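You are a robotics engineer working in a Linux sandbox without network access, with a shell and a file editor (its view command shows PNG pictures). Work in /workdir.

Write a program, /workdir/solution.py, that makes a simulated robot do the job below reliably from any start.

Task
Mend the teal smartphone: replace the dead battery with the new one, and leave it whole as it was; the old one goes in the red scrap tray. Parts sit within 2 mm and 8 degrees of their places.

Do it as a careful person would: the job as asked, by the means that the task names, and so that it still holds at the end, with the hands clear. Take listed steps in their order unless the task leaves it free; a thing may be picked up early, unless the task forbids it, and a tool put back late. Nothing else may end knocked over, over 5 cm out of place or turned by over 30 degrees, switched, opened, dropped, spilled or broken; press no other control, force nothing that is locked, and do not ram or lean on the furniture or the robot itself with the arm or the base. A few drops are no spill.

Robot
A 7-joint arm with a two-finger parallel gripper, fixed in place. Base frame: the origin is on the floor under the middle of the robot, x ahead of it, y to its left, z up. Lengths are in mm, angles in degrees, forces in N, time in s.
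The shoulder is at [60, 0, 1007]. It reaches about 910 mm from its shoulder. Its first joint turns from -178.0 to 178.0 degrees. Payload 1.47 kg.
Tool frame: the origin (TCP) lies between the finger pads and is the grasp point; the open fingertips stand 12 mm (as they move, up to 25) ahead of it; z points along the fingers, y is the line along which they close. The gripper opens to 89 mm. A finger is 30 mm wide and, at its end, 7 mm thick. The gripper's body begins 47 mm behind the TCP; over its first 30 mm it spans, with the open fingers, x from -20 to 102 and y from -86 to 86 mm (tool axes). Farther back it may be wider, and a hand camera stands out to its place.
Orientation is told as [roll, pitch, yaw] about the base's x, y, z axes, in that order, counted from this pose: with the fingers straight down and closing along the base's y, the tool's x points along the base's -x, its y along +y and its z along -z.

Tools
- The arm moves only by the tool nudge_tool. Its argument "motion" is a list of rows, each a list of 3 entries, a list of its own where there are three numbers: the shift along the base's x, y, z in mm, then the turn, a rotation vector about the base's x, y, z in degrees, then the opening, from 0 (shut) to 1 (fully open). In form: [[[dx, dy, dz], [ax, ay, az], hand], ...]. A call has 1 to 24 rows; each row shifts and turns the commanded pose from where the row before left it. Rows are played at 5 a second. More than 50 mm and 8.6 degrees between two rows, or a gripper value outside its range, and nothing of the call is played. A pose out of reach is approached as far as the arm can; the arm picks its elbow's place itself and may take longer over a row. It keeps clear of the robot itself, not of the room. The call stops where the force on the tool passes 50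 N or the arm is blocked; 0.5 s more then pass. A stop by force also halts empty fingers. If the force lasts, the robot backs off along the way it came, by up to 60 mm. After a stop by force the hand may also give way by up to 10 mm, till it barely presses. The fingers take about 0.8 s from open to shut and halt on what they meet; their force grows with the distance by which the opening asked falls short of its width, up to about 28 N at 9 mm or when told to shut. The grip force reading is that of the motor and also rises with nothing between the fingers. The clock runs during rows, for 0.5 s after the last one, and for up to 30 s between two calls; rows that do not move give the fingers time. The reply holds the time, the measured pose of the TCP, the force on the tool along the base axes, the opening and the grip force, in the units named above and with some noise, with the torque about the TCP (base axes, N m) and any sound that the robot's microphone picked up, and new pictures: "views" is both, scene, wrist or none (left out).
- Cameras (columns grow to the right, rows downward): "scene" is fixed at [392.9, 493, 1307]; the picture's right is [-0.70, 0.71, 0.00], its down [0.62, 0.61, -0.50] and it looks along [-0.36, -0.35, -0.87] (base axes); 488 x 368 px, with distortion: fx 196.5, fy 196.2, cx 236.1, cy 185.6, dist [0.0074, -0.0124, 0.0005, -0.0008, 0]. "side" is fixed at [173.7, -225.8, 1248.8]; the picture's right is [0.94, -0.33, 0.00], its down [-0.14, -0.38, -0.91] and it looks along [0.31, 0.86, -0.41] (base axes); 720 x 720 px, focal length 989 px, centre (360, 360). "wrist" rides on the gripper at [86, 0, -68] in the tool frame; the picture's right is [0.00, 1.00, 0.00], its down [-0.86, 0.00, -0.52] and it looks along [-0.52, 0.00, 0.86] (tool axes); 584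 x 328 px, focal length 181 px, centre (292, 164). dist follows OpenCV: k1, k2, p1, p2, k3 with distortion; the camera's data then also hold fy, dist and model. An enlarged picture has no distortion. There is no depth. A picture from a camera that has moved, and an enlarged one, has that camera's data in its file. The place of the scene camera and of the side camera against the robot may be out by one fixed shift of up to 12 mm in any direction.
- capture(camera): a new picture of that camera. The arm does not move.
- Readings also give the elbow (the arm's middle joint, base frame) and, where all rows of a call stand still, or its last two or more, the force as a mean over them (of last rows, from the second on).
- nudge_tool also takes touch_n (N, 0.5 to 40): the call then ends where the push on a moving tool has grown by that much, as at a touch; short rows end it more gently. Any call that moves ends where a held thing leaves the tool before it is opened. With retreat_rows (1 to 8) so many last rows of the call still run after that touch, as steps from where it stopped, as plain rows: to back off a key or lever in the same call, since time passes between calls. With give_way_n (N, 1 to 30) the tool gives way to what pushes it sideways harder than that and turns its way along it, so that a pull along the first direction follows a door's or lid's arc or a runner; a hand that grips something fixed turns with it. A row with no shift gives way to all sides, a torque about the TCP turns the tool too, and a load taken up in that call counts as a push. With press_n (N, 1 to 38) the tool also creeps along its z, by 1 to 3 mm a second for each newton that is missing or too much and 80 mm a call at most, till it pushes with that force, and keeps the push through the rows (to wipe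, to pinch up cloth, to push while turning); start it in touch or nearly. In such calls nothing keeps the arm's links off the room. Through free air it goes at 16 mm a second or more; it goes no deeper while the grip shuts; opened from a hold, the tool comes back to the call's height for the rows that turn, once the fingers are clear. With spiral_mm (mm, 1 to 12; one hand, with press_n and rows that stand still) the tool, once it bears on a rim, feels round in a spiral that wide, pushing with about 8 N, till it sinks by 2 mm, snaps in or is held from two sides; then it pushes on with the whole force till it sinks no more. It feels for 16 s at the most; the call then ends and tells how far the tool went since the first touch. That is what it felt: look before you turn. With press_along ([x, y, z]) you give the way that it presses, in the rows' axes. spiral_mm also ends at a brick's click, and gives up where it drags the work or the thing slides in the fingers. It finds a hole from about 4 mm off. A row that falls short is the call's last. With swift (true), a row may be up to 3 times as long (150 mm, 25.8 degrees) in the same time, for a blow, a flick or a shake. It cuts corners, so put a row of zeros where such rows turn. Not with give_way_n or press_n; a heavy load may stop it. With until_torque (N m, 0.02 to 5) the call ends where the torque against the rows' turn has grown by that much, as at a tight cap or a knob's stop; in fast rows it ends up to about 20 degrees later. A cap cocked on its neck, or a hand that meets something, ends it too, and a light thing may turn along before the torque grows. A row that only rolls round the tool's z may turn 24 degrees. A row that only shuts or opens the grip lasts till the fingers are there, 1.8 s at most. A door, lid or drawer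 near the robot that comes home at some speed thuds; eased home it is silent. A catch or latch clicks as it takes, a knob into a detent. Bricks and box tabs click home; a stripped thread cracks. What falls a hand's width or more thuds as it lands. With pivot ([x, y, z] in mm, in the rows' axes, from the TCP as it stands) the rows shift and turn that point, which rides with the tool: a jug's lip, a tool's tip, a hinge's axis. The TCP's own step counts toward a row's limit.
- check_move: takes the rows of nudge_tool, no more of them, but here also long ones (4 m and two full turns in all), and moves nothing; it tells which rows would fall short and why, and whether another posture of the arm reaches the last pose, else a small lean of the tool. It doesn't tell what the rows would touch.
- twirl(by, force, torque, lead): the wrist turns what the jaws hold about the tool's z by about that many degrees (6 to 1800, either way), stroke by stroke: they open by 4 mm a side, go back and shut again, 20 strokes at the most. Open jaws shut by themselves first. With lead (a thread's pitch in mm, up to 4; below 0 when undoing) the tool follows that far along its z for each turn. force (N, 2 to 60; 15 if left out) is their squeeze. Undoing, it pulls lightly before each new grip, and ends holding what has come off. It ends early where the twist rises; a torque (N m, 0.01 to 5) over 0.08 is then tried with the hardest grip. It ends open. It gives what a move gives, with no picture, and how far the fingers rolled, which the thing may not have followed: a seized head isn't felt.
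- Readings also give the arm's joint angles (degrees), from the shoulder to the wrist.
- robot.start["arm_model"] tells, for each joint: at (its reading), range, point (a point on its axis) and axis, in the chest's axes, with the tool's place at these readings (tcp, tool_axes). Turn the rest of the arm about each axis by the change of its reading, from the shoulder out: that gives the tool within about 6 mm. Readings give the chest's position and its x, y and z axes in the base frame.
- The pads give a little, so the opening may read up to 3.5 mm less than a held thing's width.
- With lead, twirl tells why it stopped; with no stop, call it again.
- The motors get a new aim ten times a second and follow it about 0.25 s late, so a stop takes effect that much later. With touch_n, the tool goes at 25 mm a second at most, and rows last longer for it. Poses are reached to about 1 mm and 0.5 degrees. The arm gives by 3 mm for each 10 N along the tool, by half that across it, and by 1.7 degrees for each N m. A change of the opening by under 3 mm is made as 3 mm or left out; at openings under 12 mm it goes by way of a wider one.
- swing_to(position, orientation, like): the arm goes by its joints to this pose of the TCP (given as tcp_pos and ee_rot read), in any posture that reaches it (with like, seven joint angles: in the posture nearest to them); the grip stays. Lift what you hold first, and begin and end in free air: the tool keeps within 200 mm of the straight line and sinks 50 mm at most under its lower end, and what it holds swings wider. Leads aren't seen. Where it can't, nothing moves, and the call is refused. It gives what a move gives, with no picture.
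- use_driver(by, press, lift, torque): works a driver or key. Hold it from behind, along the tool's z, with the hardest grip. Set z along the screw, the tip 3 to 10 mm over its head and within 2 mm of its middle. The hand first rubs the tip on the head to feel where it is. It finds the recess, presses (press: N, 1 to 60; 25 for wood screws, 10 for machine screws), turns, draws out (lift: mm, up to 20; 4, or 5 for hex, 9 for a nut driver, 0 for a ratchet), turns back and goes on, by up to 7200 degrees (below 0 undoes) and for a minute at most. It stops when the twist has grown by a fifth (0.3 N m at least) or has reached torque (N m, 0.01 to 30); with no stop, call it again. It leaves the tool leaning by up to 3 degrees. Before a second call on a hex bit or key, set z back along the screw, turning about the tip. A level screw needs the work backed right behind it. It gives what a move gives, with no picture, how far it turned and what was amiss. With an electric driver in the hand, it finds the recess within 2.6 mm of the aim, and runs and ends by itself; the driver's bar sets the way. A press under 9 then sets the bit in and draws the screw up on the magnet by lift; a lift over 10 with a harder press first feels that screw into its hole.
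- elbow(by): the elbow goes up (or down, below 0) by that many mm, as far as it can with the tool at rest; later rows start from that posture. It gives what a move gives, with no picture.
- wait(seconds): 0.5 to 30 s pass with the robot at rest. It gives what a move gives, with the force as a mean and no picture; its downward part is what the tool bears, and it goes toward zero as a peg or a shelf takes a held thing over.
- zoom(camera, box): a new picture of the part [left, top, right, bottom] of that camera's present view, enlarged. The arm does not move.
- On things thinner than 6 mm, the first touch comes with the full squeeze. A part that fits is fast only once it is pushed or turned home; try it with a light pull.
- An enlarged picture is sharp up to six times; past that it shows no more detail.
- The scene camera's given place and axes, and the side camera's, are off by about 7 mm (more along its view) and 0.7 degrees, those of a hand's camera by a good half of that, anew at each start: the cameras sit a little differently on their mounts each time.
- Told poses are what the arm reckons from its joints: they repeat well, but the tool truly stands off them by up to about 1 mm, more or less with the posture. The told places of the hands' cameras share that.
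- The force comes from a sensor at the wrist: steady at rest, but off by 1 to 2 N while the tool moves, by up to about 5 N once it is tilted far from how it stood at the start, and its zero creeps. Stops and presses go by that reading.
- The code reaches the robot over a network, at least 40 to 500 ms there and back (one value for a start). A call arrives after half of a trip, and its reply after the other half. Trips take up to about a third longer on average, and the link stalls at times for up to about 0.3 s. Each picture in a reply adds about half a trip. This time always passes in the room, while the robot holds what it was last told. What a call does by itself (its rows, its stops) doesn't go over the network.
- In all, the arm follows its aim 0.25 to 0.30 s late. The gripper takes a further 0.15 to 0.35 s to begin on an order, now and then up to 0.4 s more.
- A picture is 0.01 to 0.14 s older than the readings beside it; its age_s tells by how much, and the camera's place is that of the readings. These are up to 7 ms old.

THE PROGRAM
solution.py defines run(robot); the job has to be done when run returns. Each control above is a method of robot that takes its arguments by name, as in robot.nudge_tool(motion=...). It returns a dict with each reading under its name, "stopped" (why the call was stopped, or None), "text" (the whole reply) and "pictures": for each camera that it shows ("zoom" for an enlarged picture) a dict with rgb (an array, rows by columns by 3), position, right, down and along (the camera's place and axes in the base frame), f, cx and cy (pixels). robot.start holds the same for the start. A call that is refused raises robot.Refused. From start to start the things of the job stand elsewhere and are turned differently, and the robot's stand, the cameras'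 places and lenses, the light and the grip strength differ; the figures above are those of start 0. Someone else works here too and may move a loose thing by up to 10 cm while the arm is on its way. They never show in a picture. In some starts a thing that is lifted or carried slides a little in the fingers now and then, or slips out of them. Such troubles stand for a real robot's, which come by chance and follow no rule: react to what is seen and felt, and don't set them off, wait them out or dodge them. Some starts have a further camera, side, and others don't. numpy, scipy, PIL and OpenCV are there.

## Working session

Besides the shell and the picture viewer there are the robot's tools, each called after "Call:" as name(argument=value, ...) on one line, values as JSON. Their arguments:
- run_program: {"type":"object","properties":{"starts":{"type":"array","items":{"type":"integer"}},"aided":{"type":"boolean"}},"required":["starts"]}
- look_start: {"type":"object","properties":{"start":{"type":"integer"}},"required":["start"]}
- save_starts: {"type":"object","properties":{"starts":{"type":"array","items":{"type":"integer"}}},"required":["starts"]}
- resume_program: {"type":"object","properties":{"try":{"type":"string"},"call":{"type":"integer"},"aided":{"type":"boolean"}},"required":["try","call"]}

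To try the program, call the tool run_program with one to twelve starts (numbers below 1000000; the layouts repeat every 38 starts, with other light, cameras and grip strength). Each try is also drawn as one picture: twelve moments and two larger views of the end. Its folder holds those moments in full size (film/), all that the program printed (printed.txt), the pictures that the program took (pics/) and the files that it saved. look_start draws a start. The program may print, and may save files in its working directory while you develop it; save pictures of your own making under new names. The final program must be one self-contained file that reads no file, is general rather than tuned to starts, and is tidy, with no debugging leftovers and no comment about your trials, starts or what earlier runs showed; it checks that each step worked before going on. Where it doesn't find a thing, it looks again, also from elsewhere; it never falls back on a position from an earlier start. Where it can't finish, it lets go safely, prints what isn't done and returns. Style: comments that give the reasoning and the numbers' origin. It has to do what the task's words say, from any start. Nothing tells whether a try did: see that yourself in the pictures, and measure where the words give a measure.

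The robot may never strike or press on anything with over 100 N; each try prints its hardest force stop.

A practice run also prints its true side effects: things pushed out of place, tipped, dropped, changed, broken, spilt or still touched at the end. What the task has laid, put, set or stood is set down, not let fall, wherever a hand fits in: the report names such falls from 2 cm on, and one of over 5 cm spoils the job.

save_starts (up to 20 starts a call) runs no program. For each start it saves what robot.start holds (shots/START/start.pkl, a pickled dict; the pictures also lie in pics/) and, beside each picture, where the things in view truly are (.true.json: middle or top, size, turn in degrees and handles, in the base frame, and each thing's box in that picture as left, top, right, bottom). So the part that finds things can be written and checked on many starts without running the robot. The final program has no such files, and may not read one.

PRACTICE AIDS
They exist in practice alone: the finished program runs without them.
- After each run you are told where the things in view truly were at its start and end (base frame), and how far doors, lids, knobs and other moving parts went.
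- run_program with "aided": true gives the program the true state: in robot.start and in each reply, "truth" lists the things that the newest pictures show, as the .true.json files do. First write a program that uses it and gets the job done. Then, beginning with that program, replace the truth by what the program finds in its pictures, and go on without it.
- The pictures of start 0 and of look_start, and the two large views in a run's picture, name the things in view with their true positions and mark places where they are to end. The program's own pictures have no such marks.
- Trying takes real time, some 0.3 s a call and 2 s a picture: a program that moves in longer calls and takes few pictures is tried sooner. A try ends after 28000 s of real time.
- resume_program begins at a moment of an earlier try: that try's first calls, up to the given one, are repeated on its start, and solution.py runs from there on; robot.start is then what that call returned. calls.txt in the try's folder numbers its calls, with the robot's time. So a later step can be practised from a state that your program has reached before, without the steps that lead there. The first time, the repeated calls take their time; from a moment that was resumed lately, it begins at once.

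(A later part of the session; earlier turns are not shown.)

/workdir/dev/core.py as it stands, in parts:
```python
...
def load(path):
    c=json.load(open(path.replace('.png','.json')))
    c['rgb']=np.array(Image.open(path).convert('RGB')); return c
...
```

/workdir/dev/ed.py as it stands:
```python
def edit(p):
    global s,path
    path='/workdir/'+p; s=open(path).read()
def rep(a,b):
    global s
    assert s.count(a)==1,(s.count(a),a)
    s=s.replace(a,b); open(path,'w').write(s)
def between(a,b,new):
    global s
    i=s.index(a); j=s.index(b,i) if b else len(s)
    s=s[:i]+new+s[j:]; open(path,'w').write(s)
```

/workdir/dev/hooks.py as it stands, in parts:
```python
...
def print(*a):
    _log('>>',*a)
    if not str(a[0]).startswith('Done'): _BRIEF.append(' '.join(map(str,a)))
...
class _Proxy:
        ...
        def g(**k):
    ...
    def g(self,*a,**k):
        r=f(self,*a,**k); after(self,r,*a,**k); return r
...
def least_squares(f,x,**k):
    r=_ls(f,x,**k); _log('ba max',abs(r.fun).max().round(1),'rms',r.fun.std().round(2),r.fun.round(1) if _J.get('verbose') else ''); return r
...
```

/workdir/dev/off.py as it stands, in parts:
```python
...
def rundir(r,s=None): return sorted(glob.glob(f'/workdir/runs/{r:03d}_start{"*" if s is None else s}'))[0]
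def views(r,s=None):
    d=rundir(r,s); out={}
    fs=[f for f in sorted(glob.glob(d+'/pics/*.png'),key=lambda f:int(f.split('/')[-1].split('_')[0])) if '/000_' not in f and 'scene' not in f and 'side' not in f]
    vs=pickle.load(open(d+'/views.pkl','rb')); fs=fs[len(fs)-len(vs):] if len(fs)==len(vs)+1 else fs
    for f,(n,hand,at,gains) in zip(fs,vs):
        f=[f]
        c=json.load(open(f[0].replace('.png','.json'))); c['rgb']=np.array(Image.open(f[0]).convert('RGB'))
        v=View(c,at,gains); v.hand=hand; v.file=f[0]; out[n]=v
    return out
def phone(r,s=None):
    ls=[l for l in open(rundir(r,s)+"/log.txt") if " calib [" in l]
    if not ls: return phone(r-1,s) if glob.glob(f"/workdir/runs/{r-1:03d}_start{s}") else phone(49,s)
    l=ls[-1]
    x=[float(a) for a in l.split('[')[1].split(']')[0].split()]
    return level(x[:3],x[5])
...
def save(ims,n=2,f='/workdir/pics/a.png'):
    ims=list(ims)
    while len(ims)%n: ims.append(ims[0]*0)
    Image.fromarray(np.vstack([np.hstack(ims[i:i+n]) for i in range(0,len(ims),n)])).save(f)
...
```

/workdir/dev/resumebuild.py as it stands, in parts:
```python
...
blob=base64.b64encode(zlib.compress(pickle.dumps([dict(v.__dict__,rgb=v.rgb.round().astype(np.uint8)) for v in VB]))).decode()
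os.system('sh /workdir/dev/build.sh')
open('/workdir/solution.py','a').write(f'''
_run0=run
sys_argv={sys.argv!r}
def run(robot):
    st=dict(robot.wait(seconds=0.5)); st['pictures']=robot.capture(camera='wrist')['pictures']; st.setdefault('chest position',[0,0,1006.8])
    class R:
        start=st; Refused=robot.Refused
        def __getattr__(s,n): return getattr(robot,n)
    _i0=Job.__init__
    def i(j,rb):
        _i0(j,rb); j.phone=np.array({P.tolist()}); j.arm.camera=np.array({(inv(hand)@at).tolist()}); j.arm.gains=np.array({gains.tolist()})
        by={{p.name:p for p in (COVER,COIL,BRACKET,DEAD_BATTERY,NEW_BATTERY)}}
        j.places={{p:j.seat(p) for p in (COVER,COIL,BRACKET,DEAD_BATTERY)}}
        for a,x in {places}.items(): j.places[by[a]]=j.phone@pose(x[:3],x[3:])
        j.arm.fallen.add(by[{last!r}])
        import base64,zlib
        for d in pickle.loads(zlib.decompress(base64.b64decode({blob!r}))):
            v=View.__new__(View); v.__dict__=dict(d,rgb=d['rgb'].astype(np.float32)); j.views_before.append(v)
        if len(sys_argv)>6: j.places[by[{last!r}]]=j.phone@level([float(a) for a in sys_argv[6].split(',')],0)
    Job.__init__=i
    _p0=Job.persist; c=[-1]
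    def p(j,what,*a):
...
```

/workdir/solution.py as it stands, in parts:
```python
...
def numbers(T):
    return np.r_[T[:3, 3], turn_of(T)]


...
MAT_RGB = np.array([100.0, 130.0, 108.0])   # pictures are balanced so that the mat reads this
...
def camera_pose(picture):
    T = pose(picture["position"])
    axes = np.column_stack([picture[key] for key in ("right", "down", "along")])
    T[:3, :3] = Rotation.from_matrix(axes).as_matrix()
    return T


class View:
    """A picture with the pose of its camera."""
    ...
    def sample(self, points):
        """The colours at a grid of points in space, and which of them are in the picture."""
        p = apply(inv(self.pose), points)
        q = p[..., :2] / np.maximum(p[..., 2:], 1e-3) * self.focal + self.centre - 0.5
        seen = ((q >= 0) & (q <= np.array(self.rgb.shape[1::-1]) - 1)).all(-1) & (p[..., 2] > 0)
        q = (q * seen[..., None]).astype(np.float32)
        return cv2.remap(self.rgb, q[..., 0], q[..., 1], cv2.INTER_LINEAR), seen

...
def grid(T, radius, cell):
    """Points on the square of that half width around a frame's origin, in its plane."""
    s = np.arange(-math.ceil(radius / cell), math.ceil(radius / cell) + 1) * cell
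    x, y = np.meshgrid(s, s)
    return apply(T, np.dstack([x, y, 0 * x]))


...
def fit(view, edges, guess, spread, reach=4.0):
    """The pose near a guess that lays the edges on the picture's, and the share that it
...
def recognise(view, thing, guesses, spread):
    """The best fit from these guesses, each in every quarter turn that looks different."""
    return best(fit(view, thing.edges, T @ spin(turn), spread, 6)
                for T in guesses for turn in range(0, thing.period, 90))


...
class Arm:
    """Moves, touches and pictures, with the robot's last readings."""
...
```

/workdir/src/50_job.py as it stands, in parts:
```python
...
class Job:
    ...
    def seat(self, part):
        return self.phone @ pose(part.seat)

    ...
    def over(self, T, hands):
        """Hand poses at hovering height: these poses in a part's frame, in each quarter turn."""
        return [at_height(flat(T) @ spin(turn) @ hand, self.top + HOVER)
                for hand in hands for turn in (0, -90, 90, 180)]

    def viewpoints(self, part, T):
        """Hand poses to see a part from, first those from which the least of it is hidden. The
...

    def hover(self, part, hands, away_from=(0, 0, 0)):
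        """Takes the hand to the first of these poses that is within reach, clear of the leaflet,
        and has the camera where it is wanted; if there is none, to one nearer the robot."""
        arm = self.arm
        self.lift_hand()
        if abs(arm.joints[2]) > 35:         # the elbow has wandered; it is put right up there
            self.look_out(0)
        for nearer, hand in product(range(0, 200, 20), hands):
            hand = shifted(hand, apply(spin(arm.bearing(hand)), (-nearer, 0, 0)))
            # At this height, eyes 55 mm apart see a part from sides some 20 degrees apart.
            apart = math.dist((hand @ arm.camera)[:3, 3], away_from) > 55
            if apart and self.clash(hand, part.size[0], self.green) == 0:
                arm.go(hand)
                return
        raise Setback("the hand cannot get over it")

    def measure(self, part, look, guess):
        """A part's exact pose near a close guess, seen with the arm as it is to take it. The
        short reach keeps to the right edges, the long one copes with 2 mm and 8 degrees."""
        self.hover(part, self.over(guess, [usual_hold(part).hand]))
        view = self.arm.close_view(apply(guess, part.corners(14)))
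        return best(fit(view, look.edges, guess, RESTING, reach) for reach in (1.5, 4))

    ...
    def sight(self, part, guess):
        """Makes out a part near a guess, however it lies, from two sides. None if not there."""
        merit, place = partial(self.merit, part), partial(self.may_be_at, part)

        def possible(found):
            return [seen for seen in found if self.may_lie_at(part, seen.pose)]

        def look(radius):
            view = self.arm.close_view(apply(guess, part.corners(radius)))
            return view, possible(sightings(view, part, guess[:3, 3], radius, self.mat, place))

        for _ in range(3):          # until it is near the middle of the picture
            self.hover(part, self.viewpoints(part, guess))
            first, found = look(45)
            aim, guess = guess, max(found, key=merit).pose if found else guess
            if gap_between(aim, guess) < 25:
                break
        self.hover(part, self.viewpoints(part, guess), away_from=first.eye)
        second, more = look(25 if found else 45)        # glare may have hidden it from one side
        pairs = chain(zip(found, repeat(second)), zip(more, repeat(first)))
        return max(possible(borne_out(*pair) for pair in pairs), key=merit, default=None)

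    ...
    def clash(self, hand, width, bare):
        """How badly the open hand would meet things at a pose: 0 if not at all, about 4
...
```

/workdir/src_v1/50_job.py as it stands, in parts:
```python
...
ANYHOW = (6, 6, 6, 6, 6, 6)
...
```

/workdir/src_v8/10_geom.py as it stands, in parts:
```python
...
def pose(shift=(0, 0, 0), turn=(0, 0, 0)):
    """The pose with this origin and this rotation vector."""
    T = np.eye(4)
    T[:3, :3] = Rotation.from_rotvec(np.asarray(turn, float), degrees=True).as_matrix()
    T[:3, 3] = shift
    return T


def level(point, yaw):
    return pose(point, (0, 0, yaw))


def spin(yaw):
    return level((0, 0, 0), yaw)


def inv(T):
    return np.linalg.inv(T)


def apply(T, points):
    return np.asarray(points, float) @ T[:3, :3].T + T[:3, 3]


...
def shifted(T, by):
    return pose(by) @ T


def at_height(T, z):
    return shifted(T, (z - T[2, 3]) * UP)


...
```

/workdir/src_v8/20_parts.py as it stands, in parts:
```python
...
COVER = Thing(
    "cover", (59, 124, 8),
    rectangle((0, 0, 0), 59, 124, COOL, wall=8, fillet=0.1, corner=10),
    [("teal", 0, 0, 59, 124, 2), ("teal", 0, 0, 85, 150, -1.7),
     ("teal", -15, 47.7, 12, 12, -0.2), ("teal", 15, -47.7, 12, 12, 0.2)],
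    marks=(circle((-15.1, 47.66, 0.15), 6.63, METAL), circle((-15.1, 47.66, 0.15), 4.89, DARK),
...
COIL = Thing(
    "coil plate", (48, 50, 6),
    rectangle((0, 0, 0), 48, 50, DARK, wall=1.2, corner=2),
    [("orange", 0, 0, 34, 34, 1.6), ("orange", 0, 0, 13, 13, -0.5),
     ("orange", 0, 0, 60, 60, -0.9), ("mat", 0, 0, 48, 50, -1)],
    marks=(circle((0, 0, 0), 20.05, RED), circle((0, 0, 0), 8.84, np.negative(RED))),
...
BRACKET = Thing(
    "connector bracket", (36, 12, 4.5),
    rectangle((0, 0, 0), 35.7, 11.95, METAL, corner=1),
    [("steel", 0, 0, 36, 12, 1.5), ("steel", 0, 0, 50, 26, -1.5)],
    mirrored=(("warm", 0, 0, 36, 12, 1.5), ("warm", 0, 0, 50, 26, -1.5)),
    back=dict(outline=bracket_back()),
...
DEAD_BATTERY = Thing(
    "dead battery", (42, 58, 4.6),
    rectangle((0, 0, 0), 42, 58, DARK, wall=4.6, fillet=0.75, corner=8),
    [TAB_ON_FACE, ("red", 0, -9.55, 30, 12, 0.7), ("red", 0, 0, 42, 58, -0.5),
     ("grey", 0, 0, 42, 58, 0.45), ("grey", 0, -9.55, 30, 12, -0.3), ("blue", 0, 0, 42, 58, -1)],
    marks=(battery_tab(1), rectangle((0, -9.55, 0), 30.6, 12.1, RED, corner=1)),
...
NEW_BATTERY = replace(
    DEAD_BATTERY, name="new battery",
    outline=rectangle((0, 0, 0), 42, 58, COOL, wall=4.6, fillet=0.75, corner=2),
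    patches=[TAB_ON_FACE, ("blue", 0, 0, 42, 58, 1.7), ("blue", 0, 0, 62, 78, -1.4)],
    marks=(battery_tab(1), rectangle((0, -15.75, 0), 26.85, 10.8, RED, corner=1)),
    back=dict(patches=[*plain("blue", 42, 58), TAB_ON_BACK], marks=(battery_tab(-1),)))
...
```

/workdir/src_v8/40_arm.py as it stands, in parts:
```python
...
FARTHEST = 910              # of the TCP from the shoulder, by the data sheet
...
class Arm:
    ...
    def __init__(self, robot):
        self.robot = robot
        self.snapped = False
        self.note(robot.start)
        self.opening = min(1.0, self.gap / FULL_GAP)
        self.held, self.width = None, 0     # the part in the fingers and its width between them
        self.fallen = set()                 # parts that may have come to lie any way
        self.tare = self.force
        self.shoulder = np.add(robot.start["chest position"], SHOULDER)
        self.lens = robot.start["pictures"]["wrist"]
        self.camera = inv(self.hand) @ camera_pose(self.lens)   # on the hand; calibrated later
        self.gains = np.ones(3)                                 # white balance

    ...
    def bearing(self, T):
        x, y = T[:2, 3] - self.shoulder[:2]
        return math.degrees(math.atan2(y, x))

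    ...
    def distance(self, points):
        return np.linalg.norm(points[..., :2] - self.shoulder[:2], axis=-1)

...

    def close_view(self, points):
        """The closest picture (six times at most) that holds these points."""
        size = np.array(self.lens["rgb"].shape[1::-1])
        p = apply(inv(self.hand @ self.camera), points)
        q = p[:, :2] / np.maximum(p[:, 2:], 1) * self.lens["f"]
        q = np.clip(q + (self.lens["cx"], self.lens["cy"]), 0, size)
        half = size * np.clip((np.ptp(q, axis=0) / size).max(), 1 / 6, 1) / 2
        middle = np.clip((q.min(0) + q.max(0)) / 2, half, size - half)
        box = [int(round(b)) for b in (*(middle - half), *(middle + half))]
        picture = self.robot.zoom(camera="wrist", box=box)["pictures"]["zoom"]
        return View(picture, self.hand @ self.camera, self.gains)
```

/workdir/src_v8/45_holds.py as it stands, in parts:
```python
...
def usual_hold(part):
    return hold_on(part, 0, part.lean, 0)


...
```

View /workdir/runs/078_start3810/film.png

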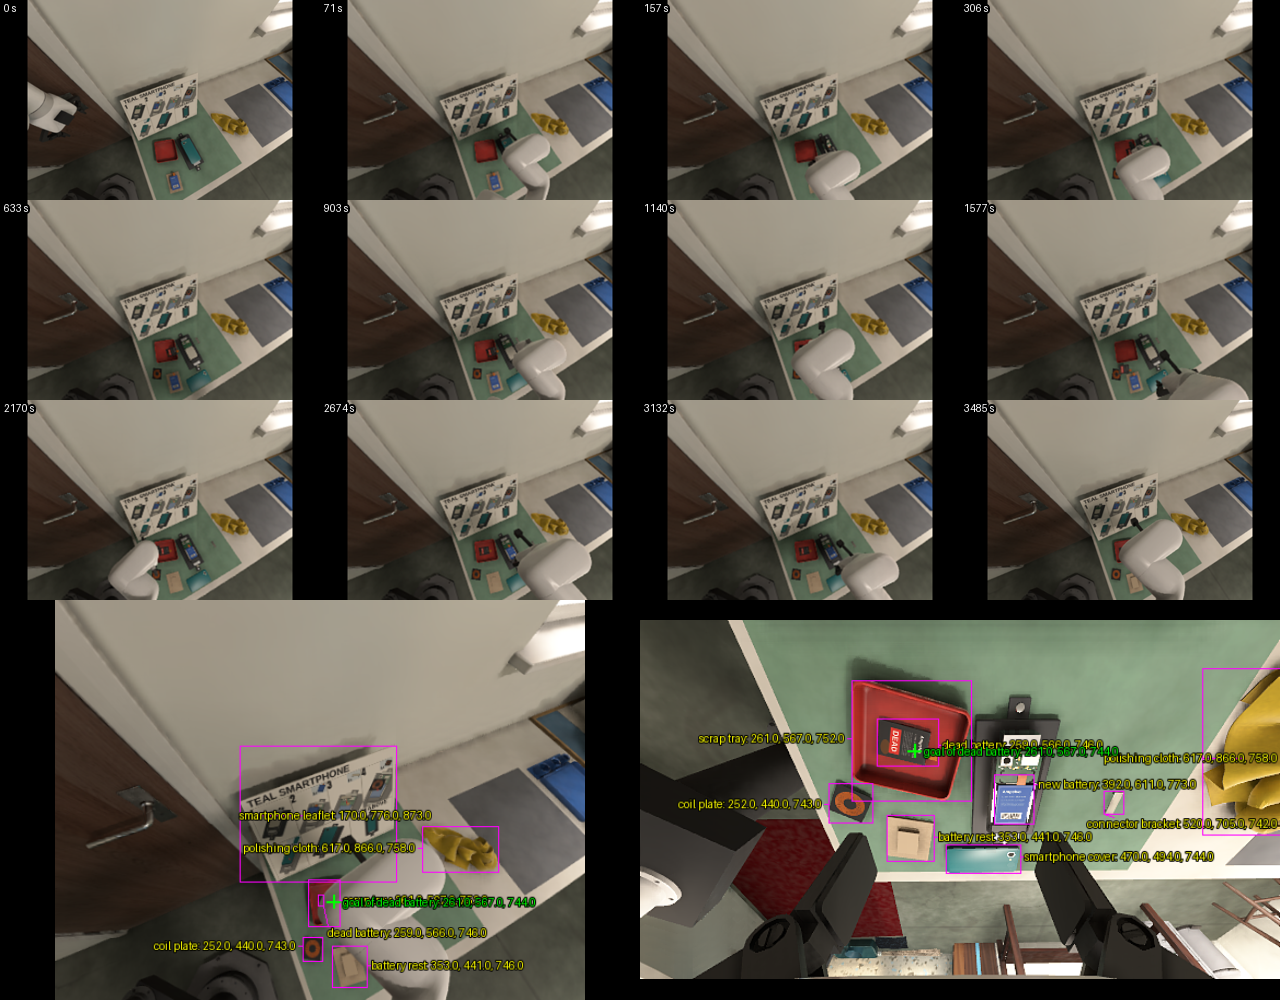

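```bash
cd /workdir && d=runs/078_start3810; cat $d/printed.txt | head -5; ls $d/pics | sort -n | sed -n '1,6p'; python3 - <<'E'
import json,glob,numpy as np,math
d='/workdir/runs/078_start3810'
calls={int(l.split()[0]):l.split() for l in open(d+'/calls.txt')}
fs=sorted(glob.glob(d+'/pics/*.json'),key=lambda f:int(f.split('/')[-1].split('_')[0]))
print(json.load(open(fs[10])).keys())
cam=[n for n,c in calls.items() if c[3] in('zoom','capture')]
print(len(fs),len(cam))
fs=[f for f in fs if not f.split('/')[-1].startswith('000')]
for f,n in zip(fs,cam):
    c=json.load(open(f)); p=np.array(c['position']); 
    if 'zoom' not in f: continue
    a=np.array(c['along']); r=np.array(c['right']); dn=np.array(c['down'])
    ray=a+r*(292-c['cx'])/c['f']+dn*(164-c['cy'])/c['f']
    q=p+ray*(744-p[2])/ray[2]
    rel=q[:2]-(389,615); u=(rel[0]+rel[1])/2**.5; v=(-rel[0]+rel[1])/2**.5
    t=float(calls[n][1])
    if 150<t<420 or t>1450: print(f.split('/')[-1],n,t,round(u),round(v),round(c['f']))
E
```

```text
Done: find the phone
Done: calibrate the hand camera
Done: take off the cover
Setback (take out the coil plate): it slipped out of the fingers
Done: take out the coil plate
000_scene.json
000_scene.png
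000_side.json
000_side.png
000_wrist.json
000_wrist.png
dict_keys(['position', 'right', 'down', 'along', 'f', 'cx', 'cy', 'age_s'])
419 416
131_zoom.json 108 156.7 -84 -24 565
161_zoom.json 133 200.1 -208 -7 418
164_zoom.json 135 206.8 -202 -30 605
166_zoom.json 137 214.8 -213 -15 751
176_zoom.json 146 224.8 -2 23 1078
188_zoom.json 157 242.0 71 32 1078
201_zoom.json 168 259.4 85 32 1078
211_zoom.json 178 272.9 -3 -6 511
237_zoom.json 201 306.7 -68 65 345
239_zoom.json 203 319.3 -76 35 503
244_zoom.json 207 334.2 -23 30 287
247_zoom.json 209 348.2 18 -26 289
249_zoom.json 211 358.8 13 -11 368
252_zoom.json 213 372.6 -85 42 446
254_zoom.json 215 386.2 -68 45 359
257_zoom.json 217 398.2 -75 34 503
259_zoom.json 219 410.6 -81 23 297
519_zoom.json 457 1458.8 11 -14 371
521_zoom.json 459 1469.5 -81 40 632
555_zoom.json 492 1517.1 -214 -125 344
557_zoom.json 494 1528.8 -214 -96 652
559_zoom.json 496 1540.1 -218 -113 577
589_zoom.json 525 1581.7 -122 6 343
591_zoom.json 527 1591.4 -145 -28 328
593_zoom.json 529 1602.9 -170 -34 597
598_zoom.json 534 1621.6 -156 -25 554
622_zoom.json 558 1657.3 -146 -30 332
625_zoom.json 560 1668.7 -169 -34 599
630_zoom.json 565 1687.0 -156 -25 549
659_zoom.json 594 1726.9 -146 -29 331
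661_zoom.json 596 1738.5 -169 -34 597
663_zoom.json 598 1750.0 -156 -26 553
684_zoom.json 618 1783.4 -146 -29 333
686_zoom.json 620 1794.9 -148 -37 644
691_zoom.json 625 1813.8 -134 -26 582
719_zoom.json 652 1862.5 -231 -126 347
721_zoom.json 654 1875.3 -233 -116 648
723_zoom.json 656 1887.1 -245 -130 580
738_zoom.json 671 1908.2 -144 67 525
753_zoom.json 686 1931.6 -114 58 568
763_zoom.json 696 1945.7 -145 -60 321
766_zoom.json 698 1956.5 -138 -86 612
768_zoom.json 700 1968.2 -147 -81 553
784_zoom.json 716 1989.1 -3 48 852
785_zoom.json 717 1989.4 -4 -24 523
804_zoom.json 736 2014.0 -3 -5 507
805_zoom.json 737 2014.3 -2 49 1016
821_zoom.json 753 2038.4 85 31 1078
852_zoom.json 783 2079.1 85 32 1078
855_zoom.json 786 2084.7 91 49 351
857_zoom.json 788 2091.6 95 45 406
860_zoom.json 791 2098.9 155 -9 409
862_zoom.json 793 2106.3 121 5 539
864_zoom.json 795 2111.8 152 -7 377
866_zoom.json 797 2119.2 120 6 536
868_zoom.json 799 2124.6 156 -27 411
870_zoom.json 801 2132.0 121 4 544
872_zoom.json 803 2137.3 -239 150 444
874_zoom.json 805 2146.8 -275 100 345
876_zoom.json 807 2155.6 -268 109 443
878_zoom.json 809 2161.0 -201 137 406
881_zoom.json 811 2170.5 -275 127 406
883_zoom.json 813 2179.0 -245 135 414
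885_zoom.json 815 2186.1 -15 104 446
887_zoom.json 817 2191.4 8 77 629
889_zoom.json 819 2197.8 -6 -60 353
891_zoom.json 821 2203.2 21 -61 288
893_zoom.json 823 2210.8 0 -30 331
896_zoom.json 826 2221.3 -2 -23 587
900_zoom.json 830 2233.1 -21 -109 442
902_zoom.json 832 2241.6 -12 -140 442
907_zoom.json 837 2254.3 -27 -81 371
909_zoom.json 839 2263.8 -2 -74 494
913_zoom.json 843 2276.0 49 -46 356
915_zoom.json 845 2283.0 4 -23 656
918_zoom.json 847 2288.0 -8 -30 1078
940_zoom.json 869 2314.9 -8 -29 1078
960_zoom.json 889 2344.1 -8 -30 1078
963_zoom.json 892 2347.5 -15 -11 375
965_zoom.json 894 2356.8 1 -22 580
968_zoom.json 897 2366.8 153 -18 380
970_zoom.json 899 2374.0 122 4 544
972_zoom.json 901 2379.3 143 -23 349
974_zoom.json 903 2386.7 123 4 553
976_zoom.json 905 2394.0 -250 88 408
978_zoom.json 907 2402.2 -223 95 409
981_zoom.json 909 2411.7 -250 71 409
983_zoom.json 911 2420.0 -223 80 412
987_zoom.json 915 2431.5 84 23 306
989_zoom.json 917 2437.4 134 -9 362
991_zoom.json 919 2443.7 -255 -57 324
993_zoom.json 921 2452.0 -249 -96 324
997_zoom.json 925 2463.2 29 87 444
999_zoom.json 927 2467.9 -2 61 359
1001_zoom.json 929 2475.0 0 97 375
1003_zoom.json 931 2479.4 48 -46 357
1005_zoom.json 933 2486.5 5 -23 674
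1007_zoom.json 935 2491.6 -8 -30 1078
1039_zoom.json 967 2537.2 -8 -32 1078
1043_zoom.json 970 2540.5 -15 -11 371
1045_zoom.json 972 2549.7 1 -21 584
1048_zoom.json 975 2559.4 153 -20 381
1050_zoom.json 977 2566.4 123 3 550
1052_zoom.json 979 2571.5 145 -21 349
1054_zoom.json 981 2578.7 122 3 553
1056_zoom.json 983 2586.2 -250 123 405
1058_zoom.json 985 2594.5 -222 131 406
1062_zoom.json 989 2606.0 80 23 297
1064_zoom.json 991 2612.3 133 -9 362
1066_zoom.json 993 2618.5 -254 -56 322
1068_zoom.json 995 2627.1 -249 -96 324
1072_zoom.json 999 2639.9 49 -47 357
1074_zoom.json 1001 2647.2 -15 -12 373
1076_zoom.json 1003 2656.6 -1 -21 582
1079_zoom.json 1006 2667.2 -8 -34 1089
1106_zoom.json 1032 2701.8 -7 -34 1078
1109_zoom.json 1035 2705.1 -8 -24 357
1111_zoom.json 1037 2712.2 8 -17 415
1114_zoom.json 1040 2719.7 -232 -117 324
1116_zoom.json 1042 2728.8 -221 -156 324
1118_zoom.json 1044 2735.9 5 -59 357
1120_zoom.json 1046 2740.9 19 -61 292
1122_zoom.json 1048 2747.9 0 -30 326
1125_zoom.json 1051 2758.2 -1 -24 597
1127_zoom.json 1053 2767.1 -263 -133 356
1129_zoom.json 1055 2775.7 -257 -175 353
1132_zoom.json 1058 2785.2 -199 82 305
1135_zoom.json 1061 2795.4 -175 60 436
1141_zoom.json 1067 2810.1 76 2 295
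1144_zoom.json 1069 2816.2 126 -8 341
1146_zoom.json 1071 2823.4 77 -5 315
1148_zoom.json 1073 2829.5 128 -14 364
1150_zoom.json 1075 2835.0 -21 -109 446
1152_zoom.json 1077 2839.8 7 -99 422
1154_zoom.json 1079 2848.7 30 -122 364
1156_zoom.json 1081 2857.1 -23 -94 406
1158_zoom.json 1083 2865.9 -14 -121 406
1162_zoom.json 1087 2877.5 26 89 443
1164_zoom.json 1089 2882.6 -4 67 345
1166_zoom.json 1091 2889.7 7 56 430
1168_zoom.json 1093 2896.1 24 -22 446
1170_zoom.json 1095 2901.2 -13 -12 385
1172_zoom.json 1097 2908.1 8 -15 409
1176_zoom.json 1101 2917.8 -254 15 324
1178_zoom.json 1103 2926.5 -245 -23 324
1180_zoom.json 1105 2935.3 -254 -54 324
1182_zoom.json 1107 2943.9 -243 -91 324
1186_zoom.json 1111 2952.8 -227 161 368
1188_zoom.json 1113 2962.1 -273 102 398
1191_zoom.json 1115 2970.5 -246 111 397
1193_zoom.json 1117 2977.5 -28 -128 439
1195_zoom.json 1119 2986.8 -22 -161 446
1197_zoom.json 1121 2995.1 -253 -72 327
1199_zoom.json 1123 3003.4 -247 -109 325
1202_zoom.json 1126 3014.0 -8 -32 1078
1221_zoom.json 1145 3040.1 -8 -32 1089
1224_zoom.json 1148 3043.5 -9 -16 362
1226_zoom.json 1150 3052.7 -1 -22 587
1229_zoom.json 1153 3062.2 153 -20 380
1231_zoom.json 1155 3069.2 122 2 559
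1233_zoom.json 1157 3074.4 145 -21 349
1235_zoom.json 1159 3081.5 121 5 542
1237_zoom.json 1161 3088.9 -250 61 411
1239_zoom.json 1163 3097.0 -222 66 404
1241_zoom.json 1165 3106.1 -251 87 406
1243_zoom.json 1167 3114.4 -222 95 406
1247_zoom.json 1171 3126.0 76 6 300
1250_zoom.json 1173 3132.2 126 -4 343
1252_zoom.json 1175 3139.3 -255 -57 324
1254_zoom.json 1177 3148.0 -248 -96 325
1257_zoom.json 1180 3158.5 -19 -110 446
1259_zoom.json 1182 3167.9 -6 -140 444
1264_zoom.json 1187 3182.1 39 79 353
1266_zoom.json 1189 3189.5 3 61 349
1268_zoom.json 1191 3196.8 0 96 383
1272_zoom.json 1195 3206.7 -251 13 325
1274_zoom.json 1197 3215.7 -244 -26 326
1278_zoom.json 1201 3229.1 -246 154 368
1280_zoom.json 1203 3237.8 -224 160 368
1283_zoom.json 1206 3248.4 -247 105 369
1285_zoom.json 1208 3256.8 -225 115 373
1287_zoom.json 1210 3265.4 -1 44 1078
1320_zoom.json 1242 3302.9 -2 44 1078
1351_zoom.json 1273 3345.7 -2 44 1078
1371_zoom.json 1293 3376.5 -2 44 1078
1402_zoom.json 1324 3420.9 -2 44 1078
1430_zoom.json 1352 3460.6 -2 44 1089
```

```bash
cd /workdir && python3 - <<'E'
from PIL import Image,ImageDraw
d='/workdir/runs/078_start3810/pics/'
ns=[821,852,855,857,860,862,864,866,868,870,915,918]
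W=Image.new('RGB',(584*3,328*4))
for i,n in enumerate(ns):
    im=Image.open(d+f'{n}_zoom.png').convert('RGB').resize((584,328)); ImageDraw.Draw(im).text((5,5),str(n),fill='yellow'); W.paste(im,(584*(i%3),328*(i//3)))
W.save('/workdir/pics/a.png')
E
```

```text
(no output)
```

View /workdir/pics/a.png

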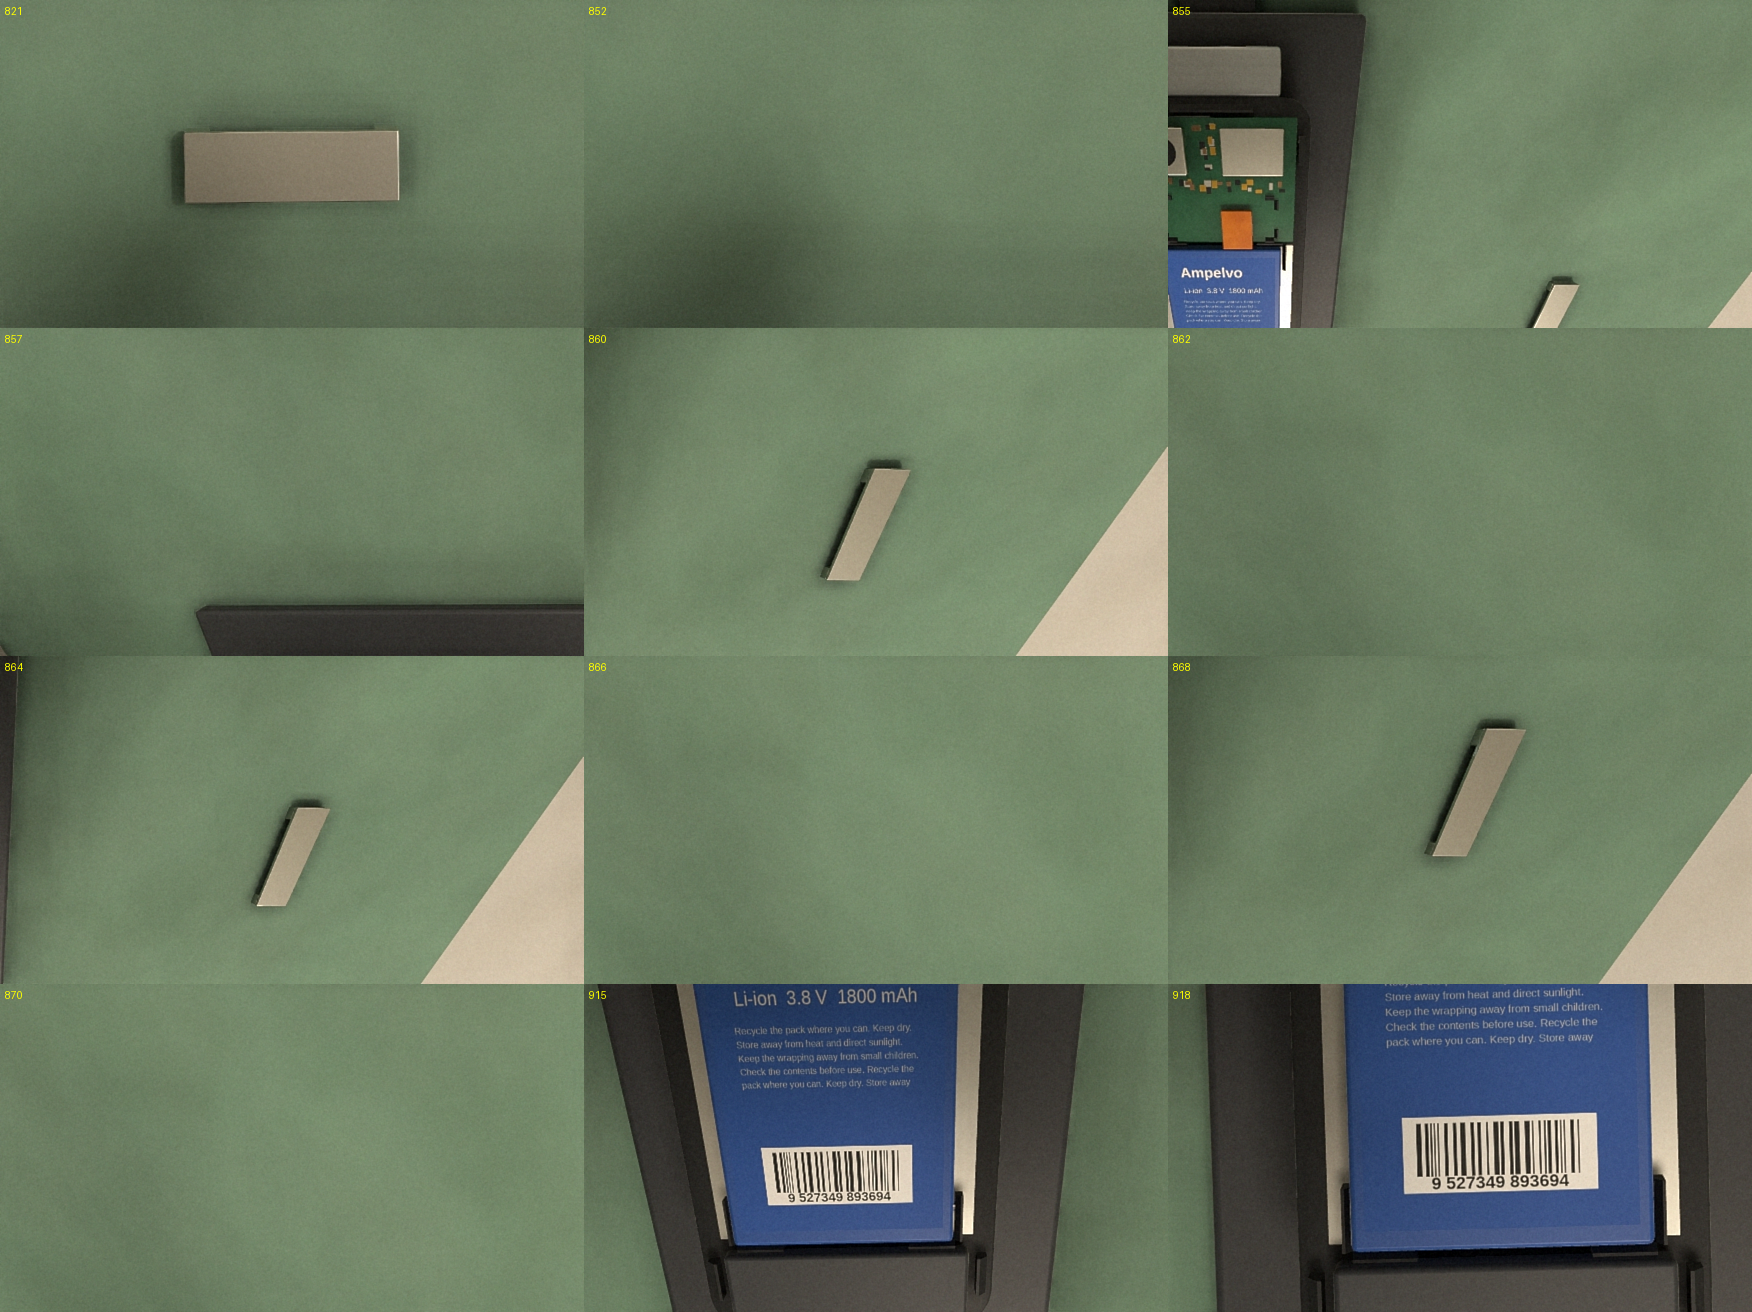

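```bash
cd /workdir && grep -n "hover\|close_view" dev/*.py dev/*.sh | head -20; python3 - <<'E'
exec(open('/workdir/dev/ed.py').read())
edit('src/40_arm.py')
between('    def close_view(self, points):','        half = size *','''    def pixels(self, hand, points):
        """Where these points are in the wide picture with the hand at a pose."""
        p = apply(inv(hand @ self.camera), points)
        q = p[..., :2] / np.maximum(p[..., 2:], 1) * self.lens["f"]
        return q + (self.lens["cx"], self.lens["cy"])

    def sees(self, hand, point):
        """Whether a point is in the picture by 30 pixels: 25 mm on the mat from hovering height."""
        q = self.pixels(hand, point)
        return (q > 30).all() and (q < self.picture_size - 30).all()

    def close_view(self, points):
        """The closest picture (six times at most) that holds these points."""
        size = self.picture_size
        q = np.clip(self.pixels(self.hand, points), 0, size)
''')
rep('''        self.lens = robot.start["pictures"]["wrist"]
''','''        self.lens = robot.start["pictures"]["wrist"]
        self.picture_size = np.array(self.lens["rgb"].shape[1::-1])
''')
edit('src/50_job.py')
rep('''    def hover(self, part, hands, away_from=(0, 0, 0)):
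        """Takes the hand to the first of these poses that is within reach, clear of the leaflet,
        and has the camera where it is wanted; if there is none, to one nearer the robot."""
''','''    def hover(self, part, T, hands, away_from=(0, 0, 0)):
        """Takes the hand to the first of these poses that is within reach, clear of the leaflet,
        and has the part at T in view; if there is none, to such a one nearer the robot."""
''')
rep('''            if apart and self.clash(hand, part.size[0], self.green) == 0:
''','''            clear = self.clash(hand, part.size[0], self.green) == 0
            if apart and clear and arm.sees(hand, T[:3, 3]):
''')
rep('''self.hover(part, self.over(guess, [usual_hold(part).hand]))''','''self.hover(part, guess, self.over(guess, [usual_hold(part).hand]))''')
rep('''            self.hover(part, self.viewpoints(part, guess))
''','''            self.hover(part, guess, self.viewpoints(part, guess))
''')
rep('''self.hover(part, self.viewpoints(part, guess), away_from=first.eye)''','''self.hover(part, guess, self.viewpoints(part, guess), away_from=first.eye)''')
E
cat > /tmp/t.py <<'E'
exec(open('/workdir/dev/off.py').read())
st=pickle.load(open(sorted(glob.glob('/workdir/shots/*/start.pkl'))[0],'rb'))
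class R: start=st; Refused=Exception
j=Job(R()); arm=j.arm
print(arm.lens['f'],arm.picture_size)
j.phone=level((389,615,779),45); j.green=np.ones((281,281),bool); j.tray=None
for part in (COVER,COIL,BRACKET,DEAD_BATTERY):
    for name,T in (('seat',j.seat(part)),('mat',at_height(j.phone@pose((-100,-50,0)),740+part.size[2]))):
        print(part.name,name,[arm.pixels(h,T[:3,3]).round().tolist() for h in j.over(T,[usual_hold(part).hand])[:1]],{tuple(arm.pixels(h,T[:3,3]).round().tolist()) for h in j.viewpoints(part,T)})
# coverage: can two viewpoints be had for a part anywhere on the mat?
def pick(part,T,hands,away=(0,0,0),check=True):
    for nearer,hand in product(range(0,200,20),hands):
        hand=shifted(hand,apply(spin(arm.bearing(hand)),(-nearer,0,0)))
        if math.dist((hand@arm.camera)[:3,3],away)>55 and j.clash(hand,part.size[0],j.green)==0 and (not check or arm.sees(hand,T[:3,3])): return hand
import random
random.seed(1)
for ph in ((389,615),(424,580),(318,474),(283,580),(460,474)):
  j.phone=level((*ph,779),45)
  for part in (BRACKET,NEW_BATTERY):
    n=bad_old=bad_new=none_old=0; worst=[]
    for _ in range(150):
        u,v,y=random.uniform(-255,255),random.uniform(-170,135),random.uniform(0,360)
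        T=at_height(j.phone@level((u,v,0),y),744)
        if arm.distance(T[:3,3])>FARTHEST: continue
        n+=1
        def three(check):
            a=pick(part,T,j.viewpoints(part,T),check=check)
            b=None if a is None else pick(part,T,j.viewpoints(part,T),(a@arm.camera)[:3,3],check)
            c=pick(part,T,j.over(T,[usual_hold(part).hand]),check=check)
            return a,b,c
        o=three(False); w=three(True)
        none_old+=any(h is None for h in o)
        bad_old+=any(h is not None and not arm.sees(h,T[:3,3]) for h in o)
        if any(h is None for h in w): bad_new+=1; worst.append((round(u),round(v),round(float(arm.distance(T[:3,3]))),[h is None for h in w]))
    print(ph,part.name,n,'old none',none_old,'old blind',bad_old,'new none',bad_new,worst[:4])
E
python3 /tmp/t.py
```

```text
dev/drops.py:36:                G=level(t['centre'],yaw_of(job.phone)); job.hover(G); arm.close_view(apply(G,[(x,y,0) for x in (-55,55) for y in (-55,55)])); ns.append(_J['calls'])
dev/hooks.py:49:_wrap(Arm,'close_view',_keep); _wrap(Arm,'wide_view',_keep)
dev/s1.py:14:        arm.move(P@level((0,0,55),yaw)); rep(arm.close_view(apply(P,[[-35,-67,0],[35,-67,0],[35,67,0],[-35,67,0]])))
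dev/s2.py:9:        rep(arm.close_view(pts),'first')
dev/s2.py:10:        arm.note(robot.wait(seconds=1)); rep(arm.close_view(pts),'wait ')
dev/s3.py:10:        arm.play([(d,np.zeros(3)),STILL]); v=arm.close_view(pts)
180.8 [584 328]
cover seat [[293.0, 180.0]] {(237.0, 180.0), (349.0, 180.0), (293.0, 180.0)}
cover mat [[293.0, 161.0]] {(245.0, 161.0), (293.0, 161.0), (340.0, 161.0)}
coil plate seat [[293.0, 179.0]] {(349.0, 179.0), (293.0, 179.0), (237.0, 179.0)}
coil plate mat [[293.0, 160.0]] {(293.0, 160.0), (340.0, 160.0), (246.0, 160.0)}
connector bracket seat [[293.0, 209.0]] {(293.0, 126.0), (359.0, 126.0), (227.0, 126.0)}
connector bracket mat [[293.0, 201.0]] {(239.0, 113.0), (293.0, 113.0), (347.0, 113.0)}
dead battery seat [[293.0, 178.0]] {(238.0, 178.0), (293.0, 178.0), (348.0, 178.0)}
dead battery mat [[293.0, 159.0]] {(340.0, 159.0), (246.0, 159.0), (293.0, 159.0)}
(389, 615) connector bracket 136 old none 0 old blind 19 new none 2 [(172, 0, 864, [False, True, False]), (174, 58, 881, [False, True, False])]
(389, 615) new battery 139 old none 4 old blind 12 new none 4 [(234, -134, 904, [False, False, True]), (204, 20, 899, [False, False, True]), (194, 61, 901, [False, False, True]), (186, 102, 907, [False, False, True])]
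(424, 580) connector bracket 139 old none 0 old blind 25 new none 7 [(183, 70, 879, [False, True, False]), (221, 25, 906, [False, True, False]), (212, -74, 883, [False, True, False]), (200, -117, 868, [False, True, False])]
(424, 580) new battery 138 old none 2 old blind 6 new none 2 [(190, 128, 903, [False, False, True]), (192, 108, 899, [False, False, True])]
(318, 474) connector bracket 150 old none 0 old blind 0 new none 0 []
(318, 474) new battery 150 old none 0 old blind 2 new none 0 []
(283, 580) connector bracket 150 old none 0 old blind 17 new none 2 [(228, 69, 858, [False, True, False]), (228, 131, 884, [False, True, False])]
(283, 580) new battery 150 old none 0 old blind 0 new none 0 []
(460, 474) connector bracket 150 old none 0 old blind 18 new none 1 [(239, 50, 863, [False, True, False])]
(460, 474) new battery 150 old none 0 old blind 5 new none 0 []
```

```bash
cd /workdir && sed -i 's/range(0,200,20)/range(0,NEAR,20)/; 1i NEAR=int(__import__("sys").argv[1])' /tmp/t.py && python3 /tmp/t.py 300 | tail -10
```

```text
(389, 615) connector bracket 136 old none 0 old blind 19 new none 0 []
(389, 615) new battery 139 old none 0 old blind 13 new none 0 []
(424, 580) connector bracket 139 old none 0 old blind 25 new none 0 []
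(424, 580) new battery 138 old none 0 old blind 7 new none 0 []
(318, 474) connector bracket 150 old none 0 old blind 0 new none 0 []
(318, 474) new battery 150 old none 0 old blind 2 new none 0 []
(283, 580) connector bracket 150 old none 0 old blind 17 new none 0 []
(283, 580) new battery 150 old none 0 old blind 0 new none 0 []
(460, 474) connector bracket 150 old none 0 old blind 18 new none 0 []
(460, 474) new battery 150 old none 0 old blind 5 new none 0 []
```

```bash
cd /workdir && sed -i 's/for nearer, hand in product(range(0, 200, 20), hands):/for nearer, hand in product(range(0, 300, 20), hands):/' src/50_job.py && sed -n 1,32p runs/078_start3810/calls.txt | tr '\n' ';' && sed -n 745,790p runs/078_start3810/calls.txt | tr '\n' ';' && ls runs/078_start3810/pics | sort -n | grep png | head -16 | tr '\n' ' '
cat > dev/resumefinal.py <<'E'
"""resumefinal.py RUN START px,py STEPINDEX NSTEPS 'places dict': debug build going on in a try of a final build."""
exec(open('/workdir/dev/off.py').read())
import os
r,s=map(int,sys.argv[1:3]); px,py=map(float,sys.argv[3].split(',')); k,m=map(int,sys.argv[4:6]); d=rundir(r,s)
def pic(f):
    c=json.load(open(f.replace('.png','.json'))); c['rgb']=np.array(Image.open(f).convert('RGB')); return c
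fs=[f for f in sorted(glob.glob(d+'/pics/*.png'),key=lambda f:int(f.split('/')[-1].split('_')[0])) if '/000_' not in f]
st=pickle.load(open(f'/workdir/shots/{s}/start.pkl','rb'))
class R: start=st; Refused=Exception
told=Arm(R()).camera; P=level((px,py,779),45)
wide=[f for f in fs if 'wrist' in f][1]; c=pic(wide); v=View(c,camera_pose(c))
points=grid(at_height(P,740),130,4); rgb,seen=v.sample(points)
ring=seen&(np.linalg.norm(points-points.mean((0,1)),axis=-1)>100); g=rgb[...,1]/(rgb[...,[0,2]].mean(-1)+1)
gains=MAT_RGB/np.median(rgb[ring&(g>np.median(g[ring]))],axis=0)
hands,seen=[],[]
for f in [f for f in fs if 'zoom' in f][2:7]:
    c=pic(f); v=View(c,camera_pose(c),gains)
    T,q=recognise(v,COVER,[P],(8,8,15,1,1,5)); print(f,q)
    hands.append(v.pose@inv(told)); seen.append(inv(v.pose)@fit(v,COVER.edges,T,ANYHOW,1)[0])
sc=np.array([.2,.2,.3,.12,.25,.2])
def mis(x):
    cam,ph=told@pose(x[:3],x[3:6]),level((*x[6:8],779),x[8])
    return np.r_[np.ravel([numbers(inv(ph)@h@cam@T) for h,T in zip(hands,seen)]/sc),x[3:6]/.5]
x=least_squares(mis,np.r_[np.zeros(6),px,py,45]).x; print(x,abs(mis(x)).max(),gains)
cam,P=told@pose(x[:3],x[3:6]),level((*x[6:8],779),x[8])
os.system('sh /workdir/dev/build.sh')
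open('/workdir/solution.py','a').write(f'''
_run0=run
def run(robot):
    st=dict(robot.wait(seconds=0.5)); st['pictures']=robot.capture(camera='wrist')['pictures']; st.setdefault('chest position',[0,0,1006.8])
    class R:
        start=st; Refused=robot.Refused
        def __getattr__(s,n): return getattr(robot,n)
    _i0=Job.__init__
    def i(j,rb):
        _i0(j,rb); j.phone=np.array({P.tolist()}); j.arm.camera=np.array({cam.tolist()}); j.arm.gains=np.array({gains.tolist()})
        j.places={{p:j.seat(p) for p in (COVER,COIL,BRACKET,DEAD_BATTERY,NEW_BATTERY)}}
        for p,x in {sys.argv[6]}.items(): j.places[p]=level(x[:3],x[3])
    Job.__init__=i
    _p0=Job.persist; c=[-1]
    def p(j,what,*a):
        c[0]+=1
        return _p0(j,what,*a) if {k}<=c[0]<{k+m} or what=='stand clear' else True
    Job.persist=p
    _run0(R())
''')
E
```

```text
1 1.1 s nudge_tool;2 1.3 s capture;3 5.9 s zoom;4 10.3 s nudge_tool;5 12.4 s nudge_tool;6 13.8 s swing_to;7 14.0 s capture;8 15.2 s nudge_tool;9 15.4 s capture;10 16.5 s zoom;11 18.6 s nudge_tool;12 18.7 s zoom;13 21.2 s nudge_tool;14 21.4 s zoom;15 25.1 s nudge_tool;16 25.2 s zoom;17 27.7 s nudge_tool;18 27.9 s zoom;19 29.4 s nudge_tool;20 29.6 s zoom;21 31.0 s nudge_tool;22 33.1 s nudge_tool;23 34.3 s nudge_tool;24 36.9 s nudge_tool;25 39.0 s nudge_tool;26 40.4 s nudge_tool;27 41.5 s nudge_tool;28 43.7 s nudge_tool;29 45.3 s nudge_tool;30 45.4 s capture;31 47.2 s nudge_tool;32 47.6 s capture;745 2027.5 s nudge_tool;746 2029.5 s nudge_tool;747 2029.6 s capture;748 2031.4 s nudge_tool;749 2031.6 s capture;750 2033.6 s nudge_tool;751 2033.8 s capture;752 2038.2 s nudge_tool;753 2038.4 s zoom;754 2038.7 s capture;755 2040.5 s nudge_tool;756 2041.7 s nudge_tool;757 2044.6 s nudge_tool;758 2045.6 s nudge_tool;759 2046.5 s nudge_tool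;760 2047.6 s nudge_tool;761 2048.5 s nudge_tool;762 2049.4 s nudge_tool;763 2050.4 s nudge_tool;764 2051.9 s nudge_tool;765 2052.9 s nudge_tool;766 2053.8 s nudge_tool;767 2054.7 s nudge_tool;768 2055.7 s nudge_tool;769 2056.6 s nudge_tool;770 2058.2 s nudge_tool;771 2060.1 s nudge_tool;772 2062.0 s nudge_tool;773 2063.4 s nudge_tool;774 2065.1 s nudge_tool;775 2067.0 s nudge_tool;776 2070.3 s nudge_tool;777 2070.5 s capture;778 2072.3 s nudge_tool;779 2072.5 s capture;780 2074.5 s nudge_tool;781 2074.7 s capture;782 2079.0 s nudge_tool;783 2079.1 s zoom;784 2081.1 s nudge_tool;785 2084.5 s nudge_tool;786 2084.7 s zoom;787 2091.4 s nudge_tool;788 2091.6 s zoom;789 2094.7 s capture;790 2098.7 s nudge_tool;000_scene.png 000_side.png 000_wrist.png 002_wrist.png 003_zoom.png 009_wrist.png 011_wrist.png 012_zoom.png 015_zoom.png 017_zoom.png 020_zoom.png 022_zoom.png 024_zoom.png 037_wrist.png 039_wrist.png 042_wrist.png 
```

Call:
save_starts(starts=[3810])

```text
shots/3810: start.pkl, pics/000_scene.true.json, pics/000_wrist.true.json, pics/000_side.true.json
```

```bash
cd /workdir && python3 dev/resumefinal.py 78 3810 389,615 7 4 '{COVER:(470,494,748,-45),COIL:(252,440,746,14),BRACKET:(426.5,697.7,744.5,-45),DEAD_BATTERY:(259,566,748.6,-60)}' && echo built
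```

```text
/workdir/runs/078_start3810/pics/015_zoom.png 0.35714285714285715
/workdir/runs/078_start3810/pics/017_zoom.png 0.5555555555555556
/workdir/runs/078_start3810/pics/020_zoom.png 0.8968253968253969
/workdir/runs/078_start3810/pics/022_zoom.png 0.38095238095238093
/workdir/runs/078_start3810/pics/024_zoom.png 0.3888888888888889
[ -0.8    1.39   5.46  -0.33   1.29  -1.44 391.01 614.44 -61.  ] 540.2348462954676 [0.64 0.71 0.75]
built
```

Call:
resume_program(try="078_start3810", call=774, aided=true)

```text
start 3810: the program ran to its end; ended at 2456 s after 253 calls; force stops 0; side effects: none; picture: runs/080_start3810/film.png
truly, at the start (base frame, mm): new battery middle [349.0, 447.0, 754.0], turned 34.0 degrees; smartphone cover middle [389.0, 615.0, 775.0], turned 45.0 degrees; red scrap tray top [261.0, 566.0, 744.0], turned -150.0 degrees; door lever middle [-236.0, 573.0, 1021.0], turned to -0.0 degrees (shut 0.0, open 40.0); door middle [-440.0, 369.0, 999.0], turned to 0.0 degrees (shut 0.0, open 100.0); smartphone leaflet middle [170.0, 776.0, 873.0], turned 45.0 degrees
truly, at the end (base frame, mm): new battery middle [392.0, 611.0, 773.0], turned 45.0 degrees; coil plate middle [252.0, 440.0, 743.0], turned 14.0 degrees; connector bracket middle [520.0, 705.0, 742.0], turned -46.0 degrees; smartphone cover middle [470.0, 494.0, 744.0], turned -45.0 degrees; dead battery middle [259.0, 566.0, 746.0], turned -60.0 degrees; red scrap tray top [261.0, 567.0, 744.0], turned -150.0 degrees; battery rest middle [353.0, 441.0, 746.0], turned 34.0 degrees; scrap tray middle [261.0, 567.0, 752.0], turned -150.0 degrees; smartphone leaflet middle [170.0, 776.0, 873.0], turned 45.0 degrees; polishing cloth middle [617.0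, 866.0, 758.0], its own corners [[673.0, 854.0, 741.0], [660.0, 933.0, 751.0], [490.0, 861.0, 741.0], [632.0, 805.0, 741.0]], 24% lying open
truly, parts that move: door lever turns from 0 (shut) to 40 (open) degrees: -0 at the start, -0 to -0 on the way, -0 at the end; door turns from 0 (shut) to 100 (open) degrees: 0 at the start, 0 to 0 on the way, 0 at the end
something is in the fingers' way | it is hemmed in | something is in the fingers' way | it is hemmed in | something is in the fingers' way | it is hemmed in | something is in the fingers' way | it is hemmed in | Not done: refit the connector bracket; refit the coil plate; refit the cover; see that the dead battery is still in the tray cpu 30
```

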